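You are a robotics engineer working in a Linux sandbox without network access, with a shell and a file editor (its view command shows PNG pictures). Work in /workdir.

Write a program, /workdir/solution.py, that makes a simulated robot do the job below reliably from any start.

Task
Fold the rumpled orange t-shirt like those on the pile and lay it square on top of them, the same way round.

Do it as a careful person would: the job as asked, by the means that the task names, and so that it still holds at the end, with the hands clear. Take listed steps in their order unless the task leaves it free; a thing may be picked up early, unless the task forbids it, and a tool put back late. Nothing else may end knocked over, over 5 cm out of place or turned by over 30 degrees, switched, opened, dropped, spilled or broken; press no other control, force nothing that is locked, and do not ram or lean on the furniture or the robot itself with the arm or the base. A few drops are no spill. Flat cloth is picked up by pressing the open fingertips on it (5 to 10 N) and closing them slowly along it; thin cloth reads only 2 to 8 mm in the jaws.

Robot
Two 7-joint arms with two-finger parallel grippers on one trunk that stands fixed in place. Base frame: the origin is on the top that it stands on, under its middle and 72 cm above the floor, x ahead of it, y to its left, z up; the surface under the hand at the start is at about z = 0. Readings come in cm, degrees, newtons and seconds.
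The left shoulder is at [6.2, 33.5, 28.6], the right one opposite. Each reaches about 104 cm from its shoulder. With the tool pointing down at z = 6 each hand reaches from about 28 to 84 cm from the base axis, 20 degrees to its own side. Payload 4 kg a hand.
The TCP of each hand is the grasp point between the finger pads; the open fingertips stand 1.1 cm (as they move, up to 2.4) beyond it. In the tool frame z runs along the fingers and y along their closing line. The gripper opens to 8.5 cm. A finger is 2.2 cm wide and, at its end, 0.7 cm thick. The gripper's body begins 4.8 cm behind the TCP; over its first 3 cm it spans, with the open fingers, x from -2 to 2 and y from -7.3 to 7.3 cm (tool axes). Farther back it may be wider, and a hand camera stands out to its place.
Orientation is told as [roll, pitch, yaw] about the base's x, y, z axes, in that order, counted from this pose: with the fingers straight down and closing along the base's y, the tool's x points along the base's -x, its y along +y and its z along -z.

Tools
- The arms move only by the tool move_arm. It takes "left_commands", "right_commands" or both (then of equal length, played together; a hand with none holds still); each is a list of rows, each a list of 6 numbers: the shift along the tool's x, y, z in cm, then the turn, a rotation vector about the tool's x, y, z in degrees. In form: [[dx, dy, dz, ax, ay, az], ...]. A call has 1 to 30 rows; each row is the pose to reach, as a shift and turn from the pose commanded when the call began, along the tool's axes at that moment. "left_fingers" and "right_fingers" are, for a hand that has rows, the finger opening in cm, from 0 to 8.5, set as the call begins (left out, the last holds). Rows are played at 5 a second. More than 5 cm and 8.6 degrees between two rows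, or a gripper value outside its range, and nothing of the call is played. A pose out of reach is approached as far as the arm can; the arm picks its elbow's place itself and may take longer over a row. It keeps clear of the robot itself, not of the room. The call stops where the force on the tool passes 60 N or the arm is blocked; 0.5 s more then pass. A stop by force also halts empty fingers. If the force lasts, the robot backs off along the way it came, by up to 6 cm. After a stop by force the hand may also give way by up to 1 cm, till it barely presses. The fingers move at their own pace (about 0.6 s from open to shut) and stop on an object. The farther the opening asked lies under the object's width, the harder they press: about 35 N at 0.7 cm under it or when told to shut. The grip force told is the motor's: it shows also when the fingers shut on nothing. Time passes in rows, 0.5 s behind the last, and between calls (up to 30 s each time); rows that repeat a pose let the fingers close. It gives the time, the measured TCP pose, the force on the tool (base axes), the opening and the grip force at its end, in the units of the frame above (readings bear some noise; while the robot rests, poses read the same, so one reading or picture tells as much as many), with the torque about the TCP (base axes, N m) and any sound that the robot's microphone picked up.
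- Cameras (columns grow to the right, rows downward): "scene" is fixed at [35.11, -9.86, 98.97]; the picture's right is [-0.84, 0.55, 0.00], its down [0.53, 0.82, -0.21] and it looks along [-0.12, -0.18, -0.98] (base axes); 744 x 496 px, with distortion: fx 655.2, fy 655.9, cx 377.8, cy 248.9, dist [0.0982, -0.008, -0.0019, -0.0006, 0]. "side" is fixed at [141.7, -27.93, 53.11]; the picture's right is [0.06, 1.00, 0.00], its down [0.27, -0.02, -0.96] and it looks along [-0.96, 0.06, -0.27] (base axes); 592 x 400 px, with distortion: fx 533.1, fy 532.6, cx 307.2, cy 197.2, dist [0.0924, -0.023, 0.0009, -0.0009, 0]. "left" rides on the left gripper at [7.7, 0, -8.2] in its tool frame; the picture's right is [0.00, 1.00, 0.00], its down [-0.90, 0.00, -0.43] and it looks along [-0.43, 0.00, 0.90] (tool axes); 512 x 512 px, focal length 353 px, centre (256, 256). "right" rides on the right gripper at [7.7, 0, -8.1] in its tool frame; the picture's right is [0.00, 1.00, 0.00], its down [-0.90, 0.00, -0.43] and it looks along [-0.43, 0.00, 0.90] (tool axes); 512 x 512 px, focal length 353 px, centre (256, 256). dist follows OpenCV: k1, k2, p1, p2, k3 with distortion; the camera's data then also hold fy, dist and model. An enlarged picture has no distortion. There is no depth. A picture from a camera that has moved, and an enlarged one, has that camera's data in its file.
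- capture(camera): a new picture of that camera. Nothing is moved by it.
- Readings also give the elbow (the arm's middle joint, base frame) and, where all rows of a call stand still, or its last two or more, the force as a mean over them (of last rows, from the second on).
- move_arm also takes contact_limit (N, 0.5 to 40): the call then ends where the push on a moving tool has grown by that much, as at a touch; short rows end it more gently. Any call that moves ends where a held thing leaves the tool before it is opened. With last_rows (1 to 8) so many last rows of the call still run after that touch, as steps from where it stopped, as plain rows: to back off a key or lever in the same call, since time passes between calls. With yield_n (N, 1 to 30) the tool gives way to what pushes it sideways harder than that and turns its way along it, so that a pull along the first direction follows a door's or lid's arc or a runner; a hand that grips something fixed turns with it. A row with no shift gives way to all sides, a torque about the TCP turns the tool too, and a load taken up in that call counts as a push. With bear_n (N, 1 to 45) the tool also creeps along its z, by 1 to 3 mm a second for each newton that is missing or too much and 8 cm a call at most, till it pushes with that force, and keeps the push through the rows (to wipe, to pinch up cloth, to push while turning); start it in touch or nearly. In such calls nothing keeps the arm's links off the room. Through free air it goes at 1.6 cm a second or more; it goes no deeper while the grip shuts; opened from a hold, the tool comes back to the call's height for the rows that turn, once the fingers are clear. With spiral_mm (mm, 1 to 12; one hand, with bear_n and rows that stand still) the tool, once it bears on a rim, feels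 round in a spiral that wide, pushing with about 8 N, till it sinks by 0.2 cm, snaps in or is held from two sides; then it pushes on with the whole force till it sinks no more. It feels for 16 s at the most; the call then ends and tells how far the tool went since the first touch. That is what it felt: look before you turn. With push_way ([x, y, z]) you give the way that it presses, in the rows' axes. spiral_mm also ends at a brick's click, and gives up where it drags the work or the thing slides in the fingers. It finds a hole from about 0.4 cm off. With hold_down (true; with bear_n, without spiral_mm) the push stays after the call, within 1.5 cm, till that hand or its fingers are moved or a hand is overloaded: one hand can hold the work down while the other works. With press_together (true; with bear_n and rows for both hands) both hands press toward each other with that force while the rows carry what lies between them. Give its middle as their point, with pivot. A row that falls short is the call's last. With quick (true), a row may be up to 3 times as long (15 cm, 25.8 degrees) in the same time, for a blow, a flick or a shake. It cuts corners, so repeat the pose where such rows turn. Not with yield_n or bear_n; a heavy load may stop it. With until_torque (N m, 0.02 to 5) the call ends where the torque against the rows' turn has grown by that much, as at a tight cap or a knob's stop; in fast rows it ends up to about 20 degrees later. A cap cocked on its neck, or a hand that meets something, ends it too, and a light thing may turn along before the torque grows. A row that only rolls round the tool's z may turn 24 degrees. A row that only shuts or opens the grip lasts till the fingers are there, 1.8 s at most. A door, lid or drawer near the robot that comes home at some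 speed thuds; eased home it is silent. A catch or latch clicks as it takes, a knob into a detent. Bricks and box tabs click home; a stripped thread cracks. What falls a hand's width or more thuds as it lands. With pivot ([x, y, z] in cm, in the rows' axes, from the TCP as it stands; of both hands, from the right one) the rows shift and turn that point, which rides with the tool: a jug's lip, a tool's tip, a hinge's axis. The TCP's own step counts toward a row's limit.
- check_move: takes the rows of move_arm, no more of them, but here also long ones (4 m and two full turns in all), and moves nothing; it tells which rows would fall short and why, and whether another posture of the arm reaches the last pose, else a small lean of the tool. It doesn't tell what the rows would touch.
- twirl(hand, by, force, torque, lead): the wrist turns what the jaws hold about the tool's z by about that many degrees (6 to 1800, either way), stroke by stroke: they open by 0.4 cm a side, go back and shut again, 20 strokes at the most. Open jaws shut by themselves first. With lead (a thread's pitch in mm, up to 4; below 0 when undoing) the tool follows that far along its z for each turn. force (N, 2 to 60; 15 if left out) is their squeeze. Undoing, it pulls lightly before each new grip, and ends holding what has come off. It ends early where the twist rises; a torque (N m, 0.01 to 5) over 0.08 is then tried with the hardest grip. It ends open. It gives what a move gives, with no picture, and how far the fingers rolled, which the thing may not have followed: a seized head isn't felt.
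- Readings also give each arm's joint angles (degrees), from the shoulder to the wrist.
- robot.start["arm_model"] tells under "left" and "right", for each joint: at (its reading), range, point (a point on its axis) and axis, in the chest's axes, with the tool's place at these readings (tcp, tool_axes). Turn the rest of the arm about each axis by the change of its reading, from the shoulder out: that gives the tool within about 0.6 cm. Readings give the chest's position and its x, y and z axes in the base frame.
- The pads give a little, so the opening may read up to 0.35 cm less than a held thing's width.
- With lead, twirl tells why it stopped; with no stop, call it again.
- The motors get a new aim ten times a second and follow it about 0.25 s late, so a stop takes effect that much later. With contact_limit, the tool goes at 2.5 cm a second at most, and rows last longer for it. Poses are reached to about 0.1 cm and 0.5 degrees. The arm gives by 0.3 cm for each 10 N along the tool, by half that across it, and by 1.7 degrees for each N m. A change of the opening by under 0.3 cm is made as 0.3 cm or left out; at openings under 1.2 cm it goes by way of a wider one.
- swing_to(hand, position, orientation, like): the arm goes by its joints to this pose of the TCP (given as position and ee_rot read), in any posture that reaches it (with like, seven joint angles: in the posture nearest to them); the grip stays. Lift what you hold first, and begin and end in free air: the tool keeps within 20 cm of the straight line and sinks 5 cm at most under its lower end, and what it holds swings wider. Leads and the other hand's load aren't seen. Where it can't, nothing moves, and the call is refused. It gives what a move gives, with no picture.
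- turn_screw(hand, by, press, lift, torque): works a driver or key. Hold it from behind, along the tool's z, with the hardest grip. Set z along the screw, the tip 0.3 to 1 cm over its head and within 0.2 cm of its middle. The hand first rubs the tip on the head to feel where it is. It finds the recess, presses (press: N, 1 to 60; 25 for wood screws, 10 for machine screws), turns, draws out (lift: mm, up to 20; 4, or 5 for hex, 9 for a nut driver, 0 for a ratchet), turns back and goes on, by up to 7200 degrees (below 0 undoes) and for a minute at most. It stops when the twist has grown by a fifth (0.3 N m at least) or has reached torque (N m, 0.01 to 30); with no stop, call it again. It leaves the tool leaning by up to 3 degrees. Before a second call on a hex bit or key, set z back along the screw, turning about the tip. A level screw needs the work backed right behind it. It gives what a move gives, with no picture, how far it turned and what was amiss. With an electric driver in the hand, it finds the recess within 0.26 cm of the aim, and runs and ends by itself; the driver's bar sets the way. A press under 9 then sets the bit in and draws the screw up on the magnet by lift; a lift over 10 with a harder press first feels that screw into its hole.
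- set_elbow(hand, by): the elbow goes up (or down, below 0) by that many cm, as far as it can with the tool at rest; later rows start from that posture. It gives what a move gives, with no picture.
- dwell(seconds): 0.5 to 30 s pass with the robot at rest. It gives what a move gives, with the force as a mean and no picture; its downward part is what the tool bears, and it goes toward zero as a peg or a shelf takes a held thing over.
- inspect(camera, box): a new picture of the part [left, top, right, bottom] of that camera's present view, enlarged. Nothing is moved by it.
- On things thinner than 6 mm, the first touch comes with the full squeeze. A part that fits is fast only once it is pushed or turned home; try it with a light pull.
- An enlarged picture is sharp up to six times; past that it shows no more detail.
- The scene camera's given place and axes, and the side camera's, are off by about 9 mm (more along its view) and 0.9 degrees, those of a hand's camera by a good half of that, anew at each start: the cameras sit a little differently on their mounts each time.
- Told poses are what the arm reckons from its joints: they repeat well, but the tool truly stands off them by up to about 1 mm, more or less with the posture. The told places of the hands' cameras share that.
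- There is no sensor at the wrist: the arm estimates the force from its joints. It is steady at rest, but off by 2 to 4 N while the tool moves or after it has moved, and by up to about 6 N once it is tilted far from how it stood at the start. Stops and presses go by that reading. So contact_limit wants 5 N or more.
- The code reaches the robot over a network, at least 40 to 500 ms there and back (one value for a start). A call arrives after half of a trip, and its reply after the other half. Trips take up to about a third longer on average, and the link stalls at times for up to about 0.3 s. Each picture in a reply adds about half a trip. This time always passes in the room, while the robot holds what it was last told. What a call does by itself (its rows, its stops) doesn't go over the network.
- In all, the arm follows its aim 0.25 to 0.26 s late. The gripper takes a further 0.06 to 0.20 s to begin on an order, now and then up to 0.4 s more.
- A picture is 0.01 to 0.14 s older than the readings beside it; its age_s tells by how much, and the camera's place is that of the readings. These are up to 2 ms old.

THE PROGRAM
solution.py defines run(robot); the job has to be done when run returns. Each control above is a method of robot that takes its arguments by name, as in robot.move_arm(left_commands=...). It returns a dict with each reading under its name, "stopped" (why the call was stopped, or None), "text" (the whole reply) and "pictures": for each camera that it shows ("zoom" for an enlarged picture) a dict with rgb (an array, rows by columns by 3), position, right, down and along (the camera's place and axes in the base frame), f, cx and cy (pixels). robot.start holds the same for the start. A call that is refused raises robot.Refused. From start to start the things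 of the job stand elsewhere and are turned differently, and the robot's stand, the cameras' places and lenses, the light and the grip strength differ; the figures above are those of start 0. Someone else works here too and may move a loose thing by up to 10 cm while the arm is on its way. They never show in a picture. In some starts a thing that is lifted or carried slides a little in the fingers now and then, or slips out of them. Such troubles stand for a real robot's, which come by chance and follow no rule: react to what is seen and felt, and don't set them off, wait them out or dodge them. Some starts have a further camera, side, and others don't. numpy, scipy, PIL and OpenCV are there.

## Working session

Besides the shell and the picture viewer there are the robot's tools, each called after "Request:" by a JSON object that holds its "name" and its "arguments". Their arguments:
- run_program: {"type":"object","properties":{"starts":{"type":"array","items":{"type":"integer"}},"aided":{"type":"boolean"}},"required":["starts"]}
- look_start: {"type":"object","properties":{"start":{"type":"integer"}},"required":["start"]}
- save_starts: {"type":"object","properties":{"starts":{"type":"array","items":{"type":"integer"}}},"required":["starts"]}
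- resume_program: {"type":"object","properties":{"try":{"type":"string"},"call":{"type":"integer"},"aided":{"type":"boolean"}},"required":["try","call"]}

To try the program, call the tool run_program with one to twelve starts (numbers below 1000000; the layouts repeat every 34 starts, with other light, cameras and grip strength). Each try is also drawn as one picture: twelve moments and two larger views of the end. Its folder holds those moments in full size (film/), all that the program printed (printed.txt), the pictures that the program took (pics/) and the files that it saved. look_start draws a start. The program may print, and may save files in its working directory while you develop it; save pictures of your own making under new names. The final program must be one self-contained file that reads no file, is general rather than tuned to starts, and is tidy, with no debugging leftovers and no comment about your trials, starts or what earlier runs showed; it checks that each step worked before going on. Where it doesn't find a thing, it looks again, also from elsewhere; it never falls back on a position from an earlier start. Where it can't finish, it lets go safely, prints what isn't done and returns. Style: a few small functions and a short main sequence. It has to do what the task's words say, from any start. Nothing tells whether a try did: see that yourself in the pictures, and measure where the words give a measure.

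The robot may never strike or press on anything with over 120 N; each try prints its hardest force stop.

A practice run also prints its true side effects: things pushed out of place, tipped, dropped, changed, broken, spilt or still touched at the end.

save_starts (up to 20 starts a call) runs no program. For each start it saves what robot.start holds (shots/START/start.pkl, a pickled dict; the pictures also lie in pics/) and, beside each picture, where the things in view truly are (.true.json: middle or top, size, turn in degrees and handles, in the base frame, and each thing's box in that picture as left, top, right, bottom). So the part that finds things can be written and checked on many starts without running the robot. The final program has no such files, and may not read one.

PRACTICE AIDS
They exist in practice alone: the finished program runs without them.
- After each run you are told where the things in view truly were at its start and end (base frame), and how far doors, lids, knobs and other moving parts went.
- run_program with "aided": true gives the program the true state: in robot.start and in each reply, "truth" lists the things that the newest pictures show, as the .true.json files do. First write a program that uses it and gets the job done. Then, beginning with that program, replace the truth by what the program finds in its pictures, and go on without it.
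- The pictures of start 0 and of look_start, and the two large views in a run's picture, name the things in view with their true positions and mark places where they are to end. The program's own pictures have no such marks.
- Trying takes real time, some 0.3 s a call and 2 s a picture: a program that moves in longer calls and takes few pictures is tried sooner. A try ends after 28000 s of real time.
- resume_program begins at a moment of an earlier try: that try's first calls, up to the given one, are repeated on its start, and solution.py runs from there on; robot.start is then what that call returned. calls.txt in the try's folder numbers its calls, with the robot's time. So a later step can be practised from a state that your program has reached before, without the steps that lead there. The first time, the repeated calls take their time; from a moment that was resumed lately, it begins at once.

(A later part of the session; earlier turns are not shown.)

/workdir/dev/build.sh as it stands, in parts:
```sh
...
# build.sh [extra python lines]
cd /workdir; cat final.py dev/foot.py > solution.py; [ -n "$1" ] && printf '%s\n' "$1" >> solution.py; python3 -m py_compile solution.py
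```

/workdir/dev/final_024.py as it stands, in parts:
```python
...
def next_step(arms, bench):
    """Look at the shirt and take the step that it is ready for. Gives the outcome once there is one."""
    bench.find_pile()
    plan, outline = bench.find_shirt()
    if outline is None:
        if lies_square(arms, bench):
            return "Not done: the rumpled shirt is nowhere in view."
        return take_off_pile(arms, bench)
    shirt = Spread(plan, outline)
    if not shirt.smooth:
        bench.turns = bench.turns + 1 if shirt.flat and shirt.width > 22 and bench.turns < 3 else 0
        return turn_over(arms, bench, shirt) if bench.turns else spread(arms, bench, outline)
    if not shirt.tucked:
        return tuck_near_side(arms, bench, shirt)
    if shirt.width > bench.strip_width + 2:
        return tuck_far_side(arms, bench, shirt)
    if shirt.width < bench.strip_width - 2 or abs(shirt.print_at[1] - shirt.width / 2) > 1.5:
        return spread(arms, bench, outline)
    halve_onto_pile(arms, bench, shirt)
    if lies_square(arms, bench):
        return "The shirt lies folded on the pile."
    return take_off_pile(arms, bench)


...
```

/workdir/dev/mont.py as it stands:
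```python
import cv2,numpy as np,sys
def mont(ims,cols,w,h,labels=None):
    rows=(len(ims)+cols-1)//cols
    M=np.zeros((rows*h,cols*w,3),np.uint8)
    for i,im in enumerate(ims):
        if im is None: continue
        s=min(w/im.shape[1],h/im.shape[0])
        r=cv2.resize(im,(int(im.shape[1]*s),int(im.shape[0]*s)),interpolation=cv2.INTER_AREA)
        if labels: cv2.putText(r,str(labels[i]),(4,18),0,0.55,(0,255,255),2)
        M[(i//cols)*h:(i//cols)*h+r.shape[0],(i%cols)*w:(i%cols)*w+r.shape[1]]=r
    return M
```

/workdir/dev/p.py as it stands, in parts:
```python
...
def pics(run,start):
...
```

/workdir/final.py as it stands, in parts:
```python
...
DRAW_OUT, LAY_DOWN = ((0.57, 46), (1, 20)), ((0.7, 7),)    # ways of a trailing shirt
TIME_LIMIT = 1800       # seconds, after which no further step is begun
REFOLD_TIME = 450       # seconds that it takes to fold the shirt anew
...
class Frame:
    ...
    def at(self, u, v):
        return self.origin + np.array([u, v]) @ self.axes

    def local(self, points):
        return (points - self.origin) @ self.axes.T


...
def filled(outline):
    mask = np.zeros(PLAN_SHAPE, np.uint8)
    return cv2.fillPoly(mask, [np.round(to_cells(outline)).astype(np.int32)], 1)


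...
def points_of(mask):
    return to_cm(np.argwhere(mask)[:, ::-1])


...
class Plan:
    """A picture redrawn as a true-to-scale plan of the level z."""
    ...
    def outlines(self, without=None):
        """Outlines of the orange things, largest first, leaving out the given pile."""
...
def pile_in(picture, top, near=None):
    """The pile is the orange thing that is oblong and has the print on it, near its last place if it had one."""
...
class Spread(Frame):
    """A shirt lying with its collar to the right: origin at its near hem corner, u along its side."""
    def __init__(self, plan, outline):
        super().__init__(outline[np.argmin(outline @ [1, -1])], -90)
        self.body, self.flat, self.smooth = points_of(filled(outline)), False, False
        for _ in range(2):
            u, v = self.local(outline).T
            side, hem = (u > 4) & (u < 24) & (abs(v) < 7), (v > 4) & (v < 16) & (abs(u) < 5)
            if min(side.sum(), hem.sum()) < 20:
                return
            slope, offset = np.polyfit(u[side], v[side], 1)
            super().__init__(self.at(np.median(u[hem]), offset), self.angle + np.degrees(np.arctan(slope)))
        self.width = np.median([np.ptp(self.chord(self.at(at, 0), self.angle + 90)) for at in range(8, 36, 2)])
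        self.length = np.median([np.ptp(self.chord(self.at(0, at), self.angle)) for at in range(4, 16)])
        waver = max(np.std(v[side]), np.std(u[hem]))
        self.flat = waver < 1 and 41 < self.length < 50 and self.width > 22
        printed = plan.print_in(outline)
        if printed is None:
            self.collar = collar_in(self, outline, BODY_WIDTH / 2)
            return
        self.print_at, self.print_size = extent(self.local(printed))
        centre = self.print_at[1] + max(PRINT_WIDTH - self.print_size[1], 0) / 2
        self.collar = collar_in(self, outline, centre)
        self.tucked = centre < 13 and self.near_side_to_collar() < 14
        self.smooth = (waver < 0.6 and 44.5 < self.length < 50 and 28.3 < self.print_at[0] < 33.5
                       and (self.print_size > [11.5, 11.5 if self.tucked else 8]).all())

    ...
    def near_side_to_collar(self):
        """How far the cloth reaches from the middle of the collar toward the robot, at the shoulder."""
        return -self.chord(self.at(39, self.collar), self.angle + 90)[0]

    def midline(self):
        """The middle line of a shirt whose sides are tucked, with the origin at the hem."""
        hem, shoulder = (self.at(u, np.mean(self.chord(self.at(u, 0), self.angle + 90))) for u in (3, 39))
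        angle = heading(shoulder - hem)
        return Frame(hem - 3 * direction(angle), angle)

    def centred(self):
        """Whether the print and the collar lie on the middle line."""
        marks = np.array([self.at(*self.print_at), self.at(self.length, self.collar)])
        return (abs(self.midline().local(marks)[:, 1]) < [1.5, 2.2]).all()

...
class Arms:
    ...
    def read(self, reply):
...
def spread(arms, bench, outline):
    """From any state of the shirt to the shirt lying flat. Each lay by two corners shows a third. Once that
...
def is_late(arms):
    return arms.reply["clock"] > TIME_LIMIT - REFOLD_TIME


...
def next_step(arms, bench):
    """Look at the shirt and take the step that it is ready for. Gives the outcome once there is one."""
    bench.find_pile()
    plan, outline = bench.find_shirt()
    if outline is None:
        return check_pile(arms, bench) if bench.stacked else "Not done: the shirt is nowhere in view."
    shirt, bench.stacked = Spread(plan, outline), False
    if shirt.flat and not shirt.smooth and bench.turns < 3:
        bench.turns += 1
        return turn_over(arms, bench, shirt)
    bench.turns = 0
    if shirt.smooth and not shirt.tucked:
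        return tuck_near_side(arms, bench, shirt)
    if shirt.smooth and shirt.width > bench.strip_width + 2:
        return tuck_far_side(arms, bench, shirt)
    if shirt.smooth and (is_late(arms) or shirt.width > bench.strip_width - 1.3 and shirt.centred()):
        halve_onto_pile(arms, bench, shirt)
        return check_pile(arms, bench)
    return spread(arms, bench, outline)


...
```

View /workdir/dev/v1.png

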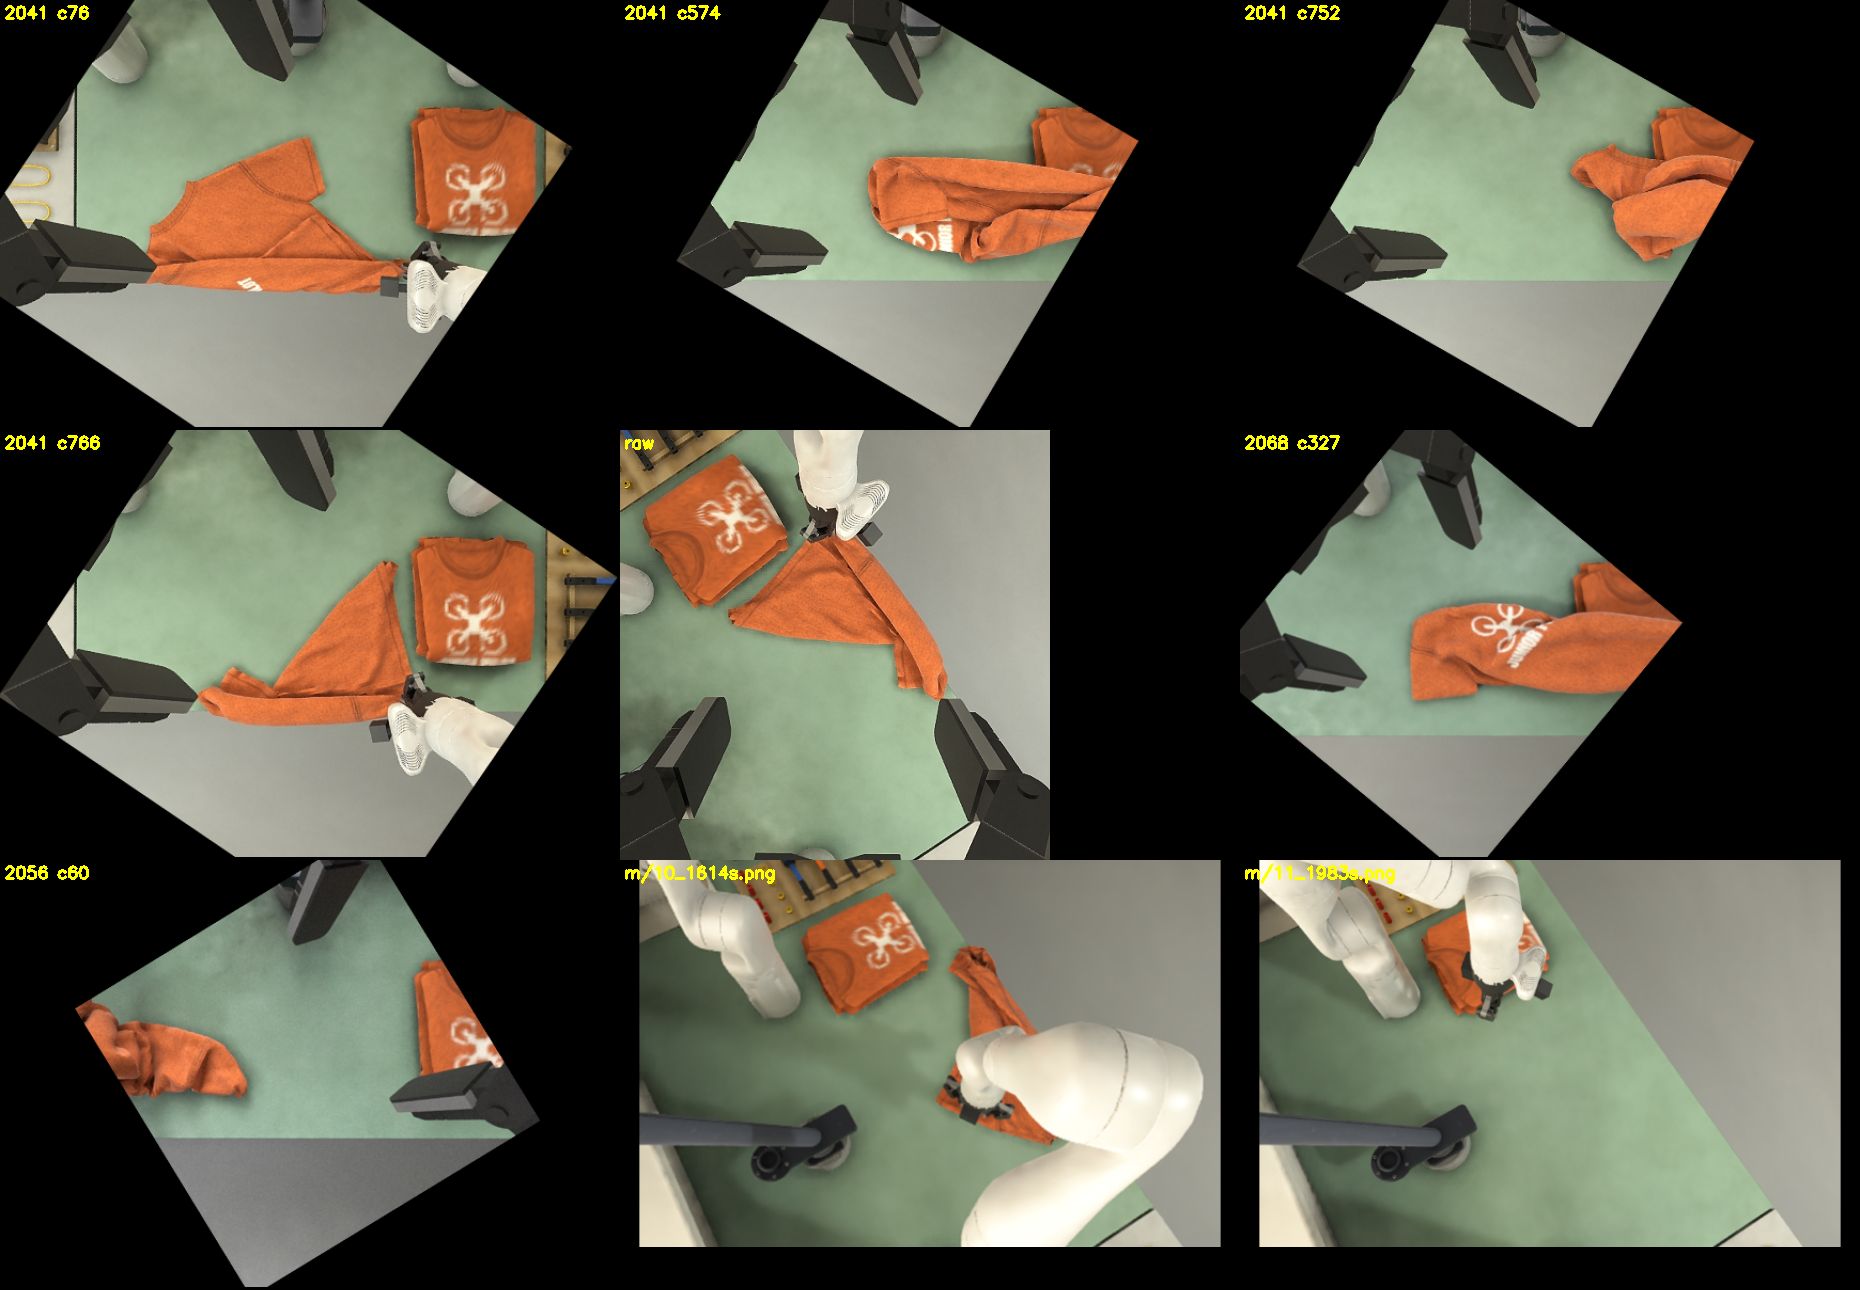

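```bash
cd /workdir && cat > dev/t12.py <<'E'
import sys; sys.path.insert(0,'/workdir/dev')
from p import *
import pickle,re
from multiprocessing import Pool
def one(d):
    run,st=re.search(r'(\d+)_start(\d+)',d).groups()
    P=pics(run,st); pile=None
    for p in P[:3]: pile=pile or pile_in(p,4.05)
    edge=min((48,53,58),key=lambda e:abs(e-21-pile.origin[0])); lays=[]; sp=[]
    for i,p in enumerate(P):
        if i<5 or p['position'][2]<54: continue
        if p['hand']=='left' and abs(p['position'][1]-pile.origin[1])<12: continue
        pl=Plan(p); o=pl.outlines(without=pile)
        if not o:
            if p['hand']=='right': lays.append((st,p['call'],edge,0,0,0))
            continue
        if p['hand']=='right':
            q=points_of(filled(o[0]))
            lays.append((st,p['call'],edge,(q[:,0]<edge-6).sum()*.04,len(q)*.04,(q[:,0]>edge+1).sum()*.04))
        else:
            s=Spread(pl,o[0])
            if s.smooth: sp.append((st,p['call'],s.tucked,s.width,s.collar,s.print_at[1],s.print_size[1],s.near_side_to_collar(),s.midline().local(np.array([s.at(*s.print_at), s.at(s.length, s.collar)]))[:,1],pile.size[1],s.at(s.length,s.collar),[s.at(0,0),s.at(45,0)]))
    return lays,sp
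if __name__=='__main__':
    R=Pool(2).map(one,sorted(glob.glob('runs/027_start*')+glob.glob('runs/032_start*')))
    pickle.dump(R,open('dev/t12.pkl','wb'))
    L=sorted([l for r in R for l in r[0]],key=lambda l:l[3]); print(len(L))
    for l in L[:48]: print('%s c%d e%d in %.0f all %.0f over %.0f'%l)
    for r in R:
        for s in r[1]: print('%s c%d tucked %d w %.1f collar %.1f print %.1f size %.1f nstc %.1f off %s pw %.1f'%s[:10])
E
time python3 dev/t12.py
```

```text
157
1034 c69 e58 in 0 all 0 over 0
2041 c371 e48 in 0 all 0 over 0
2041 c447 e48 in 0 all 0 over 0
2041 c485 e48 in 0 all 0 over 0
2056 c118 e48 in 0 all 0 over 0
2071 c88 e58 in 38 all 402 over 62
2041 c409 e48 in 182 all 472 over 9
2041 c186 e48 in 256 all 594 over 39
1046 c342 e53 in 260 all 605 over 25
2048 c69 e48 in 260 all 626 over 33
2068 c316 e53 in 274 all 585 over 5
2041 c717 e48 in 286 all 588 over 11
2041 c234 e48 in 294 all 597 over 0
2041 c521 e48 in 295 all 624 over 15
1046 c218 e53 in 297 all 746 over 81
2060 c44 e53 in 311 all 625 over 5
2041 c321 e48 in 313 all 616 over 8
2056 c49 e48 in 316 all 608 over 0
2041 c766 e48 in 316 all 588 over 21
2067 c208 e58 in 321 all 643 over 18
2041 c269 e48 in 325 all 627 over 7
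2041 c692 e48 in 325 all 671 over 36
2073 c114 e58 in 328 all 638 over 22
2041 c741 e48 in 330 all 637 over 1
2041 c348 e48 in 337 all 635 over 16
2044 c47 e48 in 347 all 612 over 0
1034 c42 e58 in 352 all 643 over 0
2041 c624 e48 in 352 all 657 over 14
1033 c63 e58 in 353 all 712 over 33
2041 c138 e48 in 360 all 698 over 34
1044 c66 e58 in 362 all 588 over 7
2067 c786 e58 in 367 all 584 over 0
2067 c450 e58 in 382 all 683 over 4
1026 c109 e58 in 393 all 648 over 22
2073 c86 e58 in 393 all 681 over 5
1023 c304 e58 in 398 all 675 over 9
1044 c39 e58 in 400 all 684 over 0
1033 c39 e58 in 402 all 740 over 12
2062 c115 e58 in 406 all 661 over 0
2067 c82 e58 in 407 all 655 over 0
1046 c38 e53 in 410 all 773 over 48
2041 c295 e48 in 410 all 637 over 0
2056 c179 e48 in 410 all 756 over 24
1046 c447 e53 in 438 all 779 over 63
1026 c133 e58 in 446 all 790 over 3
2048 c46 e48 in 470 all 719 over 0
2041 c161 e48 in 471 all 770 over 8
1026 c86 e58 in 472 all 802 over 20
1023 c255 tucked 0 w 29.4 collar 17.8 print 14.9 size 12.4 nstc 19.6 off [0.7 3.6] pw 20.2
1023 c269 tucked 1 w 27.1 collar 11.6 print 8.7 size 12.8 nstc 10.2 off [-6.4 -4.4] pw 20.2
1023 c280 tucked 1 w 21.0 collar 12.5 print 9.9 size 12.9 nstc 10.5 off [-1.8  0.3] pw 20.2
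1023 c361 tucked 0 w 28.7 collar 11.8 print 12.2 size 12.2 nstc 16.1 off [1.1 2.9] pw 20.2
1023 c478 tucked 0 w 29.9 collar 14.6 print 14.9 size 12.4 nstc 17.3 off [1.5 2.1] pw 20.2
1023 c489 tucked 1 w 27.9 collar 12.0 print 9.5 size 12.5 nstc 11.4 off [-5.  -3.4] pw 20.2
1023 c500 tucked 1 w 20.2 collar 12.2 print 9.9 size 12.4 nstc 11.7 off [-0.8  1.4] pw 20.2
1026 c289 tucked 0 w 30.2 collar 18.4 print 16.2 size 12.4 nstc 22.3 off [2.5 5.1] pw 21.6
1026 c300 tucked 1 w 27.0 collar 9.5 print 9.3 size 12.6 nstc 9.0 off [-5.4 -6. ] pw 21.6
1026 c311 tucked 1 w 20.2 collar 9.4 print 9.3 size 12.8 nstc 9.8 off [-0.7 -0.4] pw 21.6
1030 c194 tucked 0 w 29.4 collar 17.6 print 15.8 size 13.0 nstc 19.8 off [1.6 3.4] pw 21.0
1030 c208 tucked 1 w 27.8 collar 10.0 print 9.4 size 13.0 nstc 9.9 off [-5.2 -4.9] pw 21.0
1030 c219 tucked 1 w 19.7 collar 9.4 print 9.9 size 12.8 nstc 9.5 off [-0.  -0.3] pw 21.0
1033 c79 tucked 0 w 30.2 collar 16.3 print 17.1 size 16.9 nstc 21.3 off [4.3 5.2] pw 21.8
1033 c90 tucked 1 w 28.0 collar 8.5 print 8.5 size 13.2 nstc 9.7 off [-5.2 -5.2] pw 21.8
1033 c176 tucked 0 w 32.0 collar 18.3 print 15.3 size 13.6 nstc 19.7 off [0.2 3.6] pw 21.8
1033 c293 tucked 0 w 30.7 collar 16.7 print 18.1 size 17.4 nstc 20.9 off [4.5 4.3] pw 21.8
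1033 c307 tucked 1 w 28.6 collar 11.3 print 9.9 size 12.6 nstc 11.2 off [-4.9 -3.9] pw 21.8
1033 c318 tucked 1 w 19.9 collar 12.5 print 10.8 size 11.9 nstc 11.7 off [-0.2  1.4] pw 21.8
1035 c163 tucked 0 w 27.0 collar 15.8 print 14.5 size 11.6 nstc 19.0 off [3.  5.4] pw 21.6
1035 c177 tucked 1 w 27.5 collar 10.4 print 8.5 size 12.4 nstc 10.7 off [-5.  -2.8] pw 21.6
1035 c188 tucked 1 w 20.2 collar 11.6 print 9.7 size 12.4 nstc 11.0 off [-1.   0.6] pw 21.6
1038 c149 tucked 0 w 30.2 collar 17.2 print 15.3 size 12.8 nstc 20.4 off [1.2 3.7] pw 21.2
1038 c160 tucked 1 w 27.6 collar 9.2 print 8.5 size 12.8 nstc 9.1 off [-6.3 -6. ] pw 21.2
1038 c171 tucked 1 w 19.8 collar 11.1 print 9.5 size 12.4 nstc 10.5 off [-1.1  0.2] pw 21.2
1039 c98 tucked 0 w 27.8 collar 17.8 print 16.1 size 11.5 nstc 21.5 off [3.7 6.1] pw 22.2
1039 c112 tucked 1 w 27.7 collar 10.5 print 10.3 size 13.0 nstc 11.1 off [-3.2 -2.6] pw 22.2
1039 c126 tucked 1 w 20.4 collar 10.6 print 11.0 size 12.7 nstc 11.1 off [0.9 0.9] pw 22.2
1039 c254 tucked 0 w 29.7 collar 17.7 print 16.9 size 12.9 nstc 18.4 off [2.7 3.9] pw 22.2
1039 c268 tucked 1 w 27.1 collar 8.0 print 9.6 size 13.2 nstc 9.4 off [-2.9 -3.4] pw 22.2
1039 c279 tucked 1 w 19.4 collar 8.4 print 9.9 size 12.8 nstc 9.8 off [1.  0.4] pw 22.2
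1041 c152 tucked 0 w 29.4 collar 15.8 print 14.6 size 12.9 nstc 19.7 off [2.  4.8] pw 21.0
1041 c163 tucked 1 w 26.7 collar 11.0 print 8.1 size 12.4 nstc 10.7 off [-6.1 -3.7] pw 21.0
1041 c174 tucked 1 w 20.4 collar 12.0 print 9.4 size 12.2 nstc 11.3 off [-1.3  1. ] pw 21.0
1041 c416 tucked 0 w 30.5 collar 16.1 print 15.5 size 12.2 nstc 18.6 off [1.3 2.8] pw 21.0
1041 c430 tucked 1 w 27.6 collar 9.6 print 9.3 size 12.4 nstc 9.9 off [-4.8 -4.5] pw 21.0
1041 c441 tucked 1 w 18.8 collar 9.5 print 9.1 size 12.0 nstc 10.0 off [-0.1  0.9] pw 21.0
1041 c586 tucked 0 w 30.4 collar 15.5 print 14.6 size 12.8 nstc 17.8 off [0.8 2.4] pw 21.0
1041 c600 tucked 1 w 28.6 collar 9.2 print 8.0 size 12.3 nstc 9.2 off [-6.1 -5. ] pw 21.0
1041 c611 tucked 1 w 18.6 collar 11.7 print 9.2 size 11.9 nstc 10.6 off [-1.4  0.8] pw 21.0
1043 c129 tucked 0 w 29.4 collar 17.1 print 16.1 size 13.2 nstc 21.8 off [3.3 5.6] pw 21.0
1043 c143 tucked 1 w 28.5 collar 8.9 print 9.0 size 12.9 nstc 10.1 off [-4.5 -4.2] pw 21.0
1043 c154 tucked 1 w 20.2 collar 10.2 print 9.6 size 12.6 nstc 10.7 off [-0.4  0.4] pw 21.0
1044 c123 tucked 0 w 31.0 collar 16.2 print 14.8 size 12.2 nstc 18.4 off [0.6 3. ] pw 21.4
1044 c134 tucked 1 w 28.2 collar 10.0 print 8.5 size 12.4 nstc 10.4 off [-5.8 -4.5] pw 21.4
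1044 c148 tucked 1 w 19.7 collar 11.2 print 9.2 size 12.6 nstc 10.1 off [-1.4  0.5] pw 21.4
1046 c111 tucked 0 w 30.4 collar 15.4 print 12.8 size 13.0 nstc 16.0 off [-1.4  1.6] pw 20.8
1046 c562 tucked 0 w 30.7 collar 17.5 print 15.1 size 12.3 nstc 19.1 off [0.5 3.2] pw 20.8
1046 c576 tucked 1 w 27.1 collar 8.5 print 7.7 size 13.2 nstc 9.4 off [-5.4 -4.1] pw 20.8
1046 c587 tucked 1 w 19.3 collar 8.2 print 7.5 size 12.7 nstc 8.6 off [-1.8 -0.5] pw 20.8
2044 c156 tucked 0 w 27.8 collar 17.8 print 15.6 size 13.0 nstc 20.5 off [2.9 5.4] pw 21.4
2044 c167 tucked 1 w 26.8 collar 9.1 print 8.9 size 13.0 nstc 9.4 off [-4.2 -3.8] pw 21.4
2044 c181 tucked 1 w 19.6 collar 10.7 print 9.8 size 12.8 nstc 10.9 off [-0.1  0.8] pw 21.4
2048 c128 tucked 0 w 29.4 collar 18.1 print 17.3 size 13.0 nstc 21.7 off [4.4 6.2] pw 21.6
2048 c142 tucked 1 w 26.4 collar 8.9 print 9.7 size 13.2 nstc 9.5 off [-3.  -3.4] pw 21.6
2048 c156 tucked 1 w 19.3 collar 8.1 print 9.8 size 12.8 nstc 8.9 off [ 0.6 -0.5] pw 21.6
2056 c242 tucked 0 w 27.6 collar 15.7 print 15.9 size 13.0 nstc 20.0 off [4.3 5.4] pw 20.9
2056 c253 tucked 1 w 26.8 collar 11.1 print 9.7 size 13.0 nstc 11.3 off [-3.5 -2. ] pw 20.9
2056 c264 tucked 1 w 20.6 collar 12.8 print 11.0 size 12.6 nstc 12.8 off [0.3 2. ] pw 20.9
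2060 c86 tucked 0 w 30.7 collar 16.3 print 16.1 size 12.6 nstc 21.5 off [3.2 4.9] pw 21.1
2060 c100 tucked 1 w 25.7 collar 7.3 print 8.5 size 13.0 nstc 9.1 off [-3.3 -3.4] pw 21.1
2060 c111 tucked 1 w 19.5 collar 9.0 print 9.0 size 12.6 nstc 9.6 off [-0.6 -0.3] pw 21.1
2062 c221 tucked 0 w 30.0 collar 16.7 print 15.9 size 13.1 nstc 20.3 off [3.  4.9] pw 21.2
2062 c235 tucked 1 w 28.0 collar 9.5 print 9.6 size 12.8 nstc 9.2 off [-4.8 -5.2] pw 21.2
2062 c246 tucked 1 w 19.8 collar 8.9 print 9.7 size 12.6 nstc 9.2 off [ 0.1 -0.3] pw 21.2
2067 c154 tucked 0 w 31.6 collar 17.3 print 15.1 size 13.0 nstc 19.6 off [0.6 3.4] pw 21.2
2067 c168 tucked 1 w 28.4 collar 10.1 print 8.5 size 13.0 nstc 10.1 off [-6.2 -4.8] pw 21.2
2067 c179 tucked 1 w 20.3 collar 8.6 print 8.6 size 12.6 nstc 8.2 off [-1.8 -1.6] pw 21.2
2067 c304 tucked 0 w 31.8 collar 15.0 print 12.3 size 12.9 nstc 15.1 off [-3.1  0.1] pw 21.2
2067 c315 tucked 1 w 29.1 collar 12.0 print 7.6 size 12.7 nstc 11.5 off [-6.7 -2.4] pw 21.2
2067 c344 tucked 1 w 31.0 collar 15.8 print 10.9 size 12.9 nstc 13.5 off [-4.8  0.2] pw 21.2
2067 c355 tucked 0 w 22.8 collar 16.1 print 10.6 size 11.8 nstc 15.4 off [-2.2  1.7] pw 21.2
2067 c396 tucked 0 w 31.1 collar 15.4 print 10.2 size 12.3 nstc 16.4 off [-4.   2.1] pw 21.2
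2067 c410 tucked 1 w 28.1 collar 11.6 print 6.9 size 11.9 nstc 11.7 off [-6.8 -1.9] pw 21.2
2067 c421 tucked 1 w 21.3 collar 3.0 print 7.4 size 12.2 nstc 1.9 off [-4.2 -9.1] pw 21.2
2067 c500 tucked 0 w 29.7 collar 15.4 print 10.8 size 13.1 nstc 16.7 off [-2.1  4.2] pw 21.2
2068 c124 tucked 0 w 31.4 collar 13.8 print 13.5 size 12.8 nstc 16.2 off [-1.3 -0.9] pw 21.1
2068 c135 tucked 1 w 25.2 collar 6.6 print 7.9 size 12.9 nstc 9.7 off [-3.2 -3.5] pw 21.1
2068 c149 tucked 1 w 19.8 collar 10.7 print 9.3 size 11.8 nstc 10.6 off [-1.   0.4] pw 21.1
2068 c241 tucked 0 w 29.2 collar 18.5 print 14.3 size 13.2 nstc 20.1 off [0.3 4.4] pw 21.1
2068 c252 tucked 1 w 27.6 collar 9.6 print 7.6 size 12.6 nstc 9.1 off [-6.1 -4.3] pw 21.1
2068 c263 tucked 1 w 20.2 collar 9.5 print 7.4 size 12.1 nstc 9.0 off [-3.1 -1. ] pw 21.1
2068 c411 tucked 0 w 30.5 collar 16.2 print 16.2 size 13.1 nstc 21.0 off [3.4 4.6] pw 21.1
2068 c425 tucked 1 w 26.5 collar 7.6 print 8.7 size 12.8 nstc 9.2 off [-3.6 -4. ] pw 21.1
2068 c436 tucked 1 w 20.3 collar 9.3 print 9.6 size 12.7 nstc 9.8 off [-0.3 -0.4] pw 21.1
2069 c297 tucked 0 w 30.9 collar 15.1 print 14.9 size 13.0 nstc 18.9 off [1.5 2.9] pw 21.4
2069 c311 tucked 1 w 26.4 collar 9.8 print 8.8 size 13.0 nstc 10.2 off [-4.3 -3.1] pw 21.4
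2069 c322 tucked 1 w 19.5 collar 9.5 print 8.6 size 12.8 nstc 9.5 off [-1.3 -0.1] pw 21.4
2071 c187 tucked 0 w 30.0 collar 14.9 print 15.1 size 12.7 nstc 18.9 off [2.4 3.7] pw 21.1
2071 c201 tucked 1 w 28.1 collar 9.3 print 8.8 size 12.8 nstc 10.1 off [-5.1 -4.9] pw 21.1
2071 c212 tucked 1 w 20.9 collar 11.2 print 9.8 size 12.6 nstc 11.4 off [-0.7  0.9] pw 21.1
2072 c126 tucked 0 w 28.7 collar 16.2 print 15.8 size 13.0 nstc 22.0 off [3.7 5.4] pw 21.6
2072 c140 tucked 1 w 27.6 collar 6.5 print 8.5 size 12.9 nstc 9.1 off [-4.1 -5.1] pw 21.6
2072 c151 tucked 1 w 19.0 collar 7.3 print 8.9 size 12.6 nstc 9.2 off [ 0.4 -0. ] pw 21.6
2073 c171 tucked 0 w 30.2 collar 16.1 print 16.5 size 13.2 nstc 18.4 off [2.5 2.8] pw 20.8
2073 c185 tucked 1 w 27.8 collar 9.4 print 9.5 size 12.9 nstc 9.6 off [-4.8 -5.3] pw 20.8
2073 c196 tucked 1 w 19.9 collar 9.6 print 10.0 size 13.0 nstc 10.1 off [0.4 0.5] pw 20.8
real	0m13.113s
user	0m21.321s
sys	0m2.276s
```

```bash
cd /workdir && python3 - <<'E'
s=open('final.py').read()
a="""        self.tucked = centre < 13 and self.near_side_to_collar() < 14
"""
b=a+"""        self.twisted = not self.tucked and (centre < 13.8 or self.collar - centre > 3.3)
"""
assert s.count(a)==1; s=s.replace(a,b)
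a="""    bench.turns = 0
    if shirt.smooth and not shirt.tucked:
"""
b="""    bench.turns = 0
    if not shirt.smooth or shirt.twisted:
        return spread(arms, bench, outline)
    if not shirt.tucked:
"""
assert s.count(a)==1; s=s.replace(a,b)
for a,b in (("    if shirt.smooth and shirt.width > bench.strip_width + 2:","    if shirt.width > bench.strip_width + 2:"),
            ("    if shirt.smooth and (is_late(arms) or shirt.width > bench.strip_width - 1.3 and shirt.centred()):","    if is_late(arms) or shirt.width > bench.strip_width - 1.3 and shirt.centred():"),
            ("TIME_LIMIT = 1800 ","TIME_LIMIT = 2500 ")):
    assert s.count(a)==1; s=s.replace(a,b)
open('final.py','w').write(s)
E
diff dev/final_032.py final.py; cat dev/foot.py; cat dev/build.sh
cat > dev/t13.py <<'E'
import sys; sys.path.insert(0,'/workdir/dev')
from p import *
import re,types,final,final_032
def decide(M,pl,o,pile):
    out=[]
    for n in ('turn_over','tuck_near_side','tuck_far_side','spread','check_pile'): setattr(M,n,lambda *a,n=n:n)
    M.halve_onto_pile=lambda *a:None
    b=types.SimpleNamespace(find_pile=lambda:None,find_shirt=lambda:(pl,o),turns=0,stacked=False,strip_width=pile.size[1]-.9)
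    return M.next_step(types.SimpleNamespace(reply={'clock':0}),b)
n=0
for d in sorted(glob.glob('runs/027_start*')+glob.glob('runs/032_start*')):
    run,st=re.search(r'(\d+)_start(\d+)',d).groups(); P=pics(run,st); pile=None
    for p in P[:3]: pile=pile or pile_in(p,4.05)
    for p in P[5:]:
        if p['position'][2]<54 or p['hand']!='left' or abs(p['position'][1]-pile.origin[1])<12: continue
        pl=Plan(p); o=pl.outlines(without=pile)
        if o:
            n+=1; a,b=decide(final_032,pl,o[0],pile),decide(final,pl,o[0],pile)
            if a!=b: print(st,p['call'],a,'->',b)
print(n,'looks')
E
python3 dev/t13.py
```

```text
31c31
< TIME_LIMIT = 1800       # seconds, after which no further step is begun
---
> TIME_LIMIT = 2500       # seconds, after which no further step is begun
270a271
>         self.twisted = not self.tucked and (centre < 13.8 or self.collar - centre > 3.3)
745c746,748
<     if shirt.smooth and not shirt.tucked:
---
>     if not shirt.smooth or shirt.twisted:
>         return spread(arms, bench, outline)
>     if not shirt.tucked:
747c750
<     if shirt.smooth and shirt.width > bench.strip_width + 2:
---
>     if shirt.width > bench.strip_width + 2:
749c752
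<     if shirt.smooth and (is_late(arms) or shirt.width > bench.strip_width - 1.3 and shirt.centred()):
---
>     if is_late(arms) or shirt.width > bench.strip_width - 1.3 and shirt.centred():


# ======== dev only ========
import pickle, time, os, traceback
_LOG=open('log.txt','a',buffering=1)
np.set_printoptions(precision=1,suppress=True,linewidth=200)
def log(*a): print(*a,file=_LOG)
class _D: n=0; last=None; truth=None; calls=0; name=None; im=None; limit=380; stop_at_end=True
class _Stop(BaseException): pass
class _Spy:
    def __init__(s,r): s._r=r; s.Refused=r.Refused; s.start=r.start if 'left_position' in r.start else r.dwell(seconds=.5)
    def __getattr__(s,k):
        f=getattr(s._r,k)
        def g(**a):
            t0=time.time(); r=f(**a); _D.calls+=1
            if r.get('clock',0)>_D.limit: raise _Stop()
            if k=='capture':
                _D.truth=next((t for t in r.get('truth',[]) if t['name']=='orange t-shirt'),None)
                _D.pile=next((t for t in r.get('truth',[]) if t['name'].startswith('folded')),None)
            elif k in('move_arm','swing_to'):
                for h in SIDE:
                    if h+'_commands' in a or a.get('hand')==h:
                        log('   ',_D.calls,h[0],np.array(r[h+'_position']),'F',r[h+'_ft_force'],'w',r[h+'_width'],'n',len(a.get(h+'_commands',[])),'t%.0f'%r['clock'],'r%.0f'%(time.time()-t0),np.array(r[h+'_joint angles']).astype(int),(r['stopped'] or '')[:80])
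            return r
        return g
_look=Arms.look
def look(s,hand,place,height=58,yaw=None):
    pic=_look(s,hand,place,height,yaw); _D.n+=1; _D.name='v%02d'%_D.n; t=_D.truth
    pickle.dump((pic,t),open(_D.name+'.pkl','wb'))
    ground=to_cm(np.dstack(np.indices(PLAN_SHAPE)[::-1])); px=project(pic,np.dstack([ground,np.full(PLAN_SHAPE,.4)]))-.5
    im=cv2.remap(pic['rgb'],px.astype('f4'),None,cv2.INTER_LINEAR)[...,::-1].copy()
    if t:
        for k,c in enumerate(t['own_corners']+[t['neck']]):
            q=tuple(int(v) for v in to_cells(c[:2])); cv2.putText(im,'HHSSN'[k]+str(k),q,0,.45,(255,255,0),1); cv2.circle(im,q,2,(255,255,0),-1)
    log('LOOK',_D.name,'call',_D.calls,hand,np.array(place),height,t and (t['own_corners'],t['neck'],t['lies_open'],t['top_z']),_D.pile and (_D.pile['centre'],_D.pile['yaw']))
    _D.im=im; cv2.imwrite(_D.name+'.png',im); return pic
Arms.look=look
_pinch=Arms.pinch
def pinch(s,spots,*a,**k):
    for h,(p,r) in spots.items():
        if _D.im is not None:
            cv2.line(_D.im,*[tuple(int(v) for v in to_cells(p+e*direction(r+90))) for e in(-1.5,1.5)],(255,0,0) if h=='left' else (0,255,0),2)
    if _D.im is not None: cv2.imwrite(_D.name+'.png',_D.im)
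    try: _pinch(s,spots,*a,**k)
    finally: log('PINCH',{h:(np.round(p,1).tolist(),round(float(r)),s.reply[h+'_width']) for h,(p,r) in spots.items()},'span %.1f'%s.span())
Arms.pinch=pinch
_sp=Spread.__init__
def _spi(s,*a):
    _sp(s,*a); log('SPREAD',{k:np.round(np.array(v,float),1).tolist() for k,v in vars(s).items() if k not in('body','axes','chest') and v is not None})
Spread.__init__=_spi
def _wrap(name):
    f=globals()[name]
    def g(*a,**k):
        log('STEP',name,'call',_D.calls)
        try: r=f(*a,**k)
        except Trouble as e: log('TROUBLE',name,e); raise
        if r is not None: log('RESULT',name,r)
        return r
    globals()[name]=g
for _n in 'spread free_corner lay_flat lay_down turn_over tuck_near_side tuck_far_side halve_onto_pile lies_square put_down'.split():
    if _n in globals(): _wrap(_n)
_te=Arms.tension
def _tei(s):
    t=_te(s); log('TENSION %.1f span %.1f'%(t,s.span()),s.reply['left_width'],s.reply['right_width']); return t
Arms.tension=_tei
_fp=Bench.find_pile
def _fpi(s):
    _fp(s); p=s.pile; log('PILE',p.origin,'%.1f'%p.angle,p.size,'top %.2f'%p.top,'edge %.1f'%s.edge,'lens',s.arms.camera_error['left'])
Bench.find_pile=_fpi
_run=run
_ls=lies_square
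def lies_square(*a):
    r=_ls(*a)
    if _D.stop_at_end: raise _Stop()
    return r
def run(robot):
    try: _run(_Spy(robot))
    except _Stop: print('dev stop')
    except Exception: log(traceback.format_exc()); print(traceback.format_exc()[-600:])
#!/bin/sh
# build.sh [extra python lines]
cd /workdir; cat final.py dev/foot.py > solution.py; [ -n "$1" ] && printf '%s\n' "$1" >> solution.py; python3 -m py_compile solution.py
1023 361 tuck_near_side -> spread
1046 111 tuck_near_side -> spread
2067 304 tuck_near_side -> spread
2067 355 tuck_near_side -> spread
2067 396 tuck_near_side -> spread
2067 500 tuck_near_side -> spread
2068 124 tuck_near_side -> spread
2068 241 tuck_near_side -> spread
232 looks
```

```bash
cd /workdir && END=$(date -d "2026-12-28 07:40:00" +%s) && echo $END $(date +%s) && sed -i "s/if r.get('clock',0)>_D.limit: raise _Stop()/if r.get('clock',0)>_D.limit or time.time()>getattr(_D,'wall',9e99): raise _Stop()/" dev/foot.py && dev/build.sh "_D.limit=530; _D.stop_at_end=False; _D.wall=$END" && tail -3 solution.py && grep -n "_D.limit" solution.py
```

```text
1798443600 1798438812
    except _Stop: print('dev stop')
    except Exception: log(traceback.format_exc()); print(traceback.format_exc()[-600:])
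_D.limit=530; _D.stop_at_end=False; _D.wall=1798443600
808:            if r.get('clock',0)>_D.limit or time.time()>getattr(_D,'wall',9e99): raise _Stop()
872:_D.limit=530; _D.stop_at_end=False; _D.wall=1798443600
```

```bash
cd /workdir && sed -n '20,30p' runs/031_start1041/log.txt | cut -c1-150
```

```text
LOOK v05 call 15 left [36.   6.6] 58 ([[47.9, 15.0, 0.2], [36.1, 14.5, 0.5], [45.5, -22.6, 0.1], [38.1, -20.7, 0.7]], [42.2, -30.3, 0.2], 0.55, 2.4) N
    16 l [33.8 34.  47.3] F [2.4, -0.2, -0.6] w 8.51 n 7 t521 r2 [  1 -15  20  93 -17  89  62] 
    16 r [ 30. -64.  42.] F [1.3, 3.1, 0.0] w 8.51 n 7 t521 r2 [-29  11  30  74  -5  96   6] 
LOOK v06 call 17 left [36.3 31.6] 58 ([[47.9, 15.0, 0.2], [36.1, 14.5, 0.5], [45.5, -22.6, 0.1], [38.1, -20.7, 0.7]], [42.2, -30.3, 0.2], 0.55, 2.4) (
PILE [36.7 32.4] 180.0 [23.  20.8] top 3.67 edge 57.7 lens [ 2.2  3.  -1.2]
    18 l [35.   0.4 47.2] F [3.0, 0.6, -1.8] w 8.51 n 9 t524 r2 [ 15   0 -32  81   0  72   0] 
    18 r [ 30.  -64.   42.1] F [1.4, 3.4, -0.2] w 8.51 n 9 t524 r2 [-28  11  30  74  -5  95   6] 
LOOK v07 call 19 left [37.  -2.1] 58 ([[47.9, 15.0, 0.2], [36.1, 14.5, 0.5], [45.5, -22.6, 0.1], [38.1, -20.7, 0.7]], [42.2, -30.3, 0.2], 0.55, 2.4) N
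SPREAD {'origin': [30.8, 16.6], 'angle': -91.3, 'flat': 0.0, 'smooth': 1.0, 'width': 20.6, 'length': 46.6, 'print_at': [30.2, 9.4], 'print_size': [14.
STEP halve_onto_pile call 19
    20 l [34.1 -6.2  3.6] F [3.3, 1.8, -0.6] w 7.04 n 18 t529 r6 [  54   42  -13  107   48   32 -105] 
```

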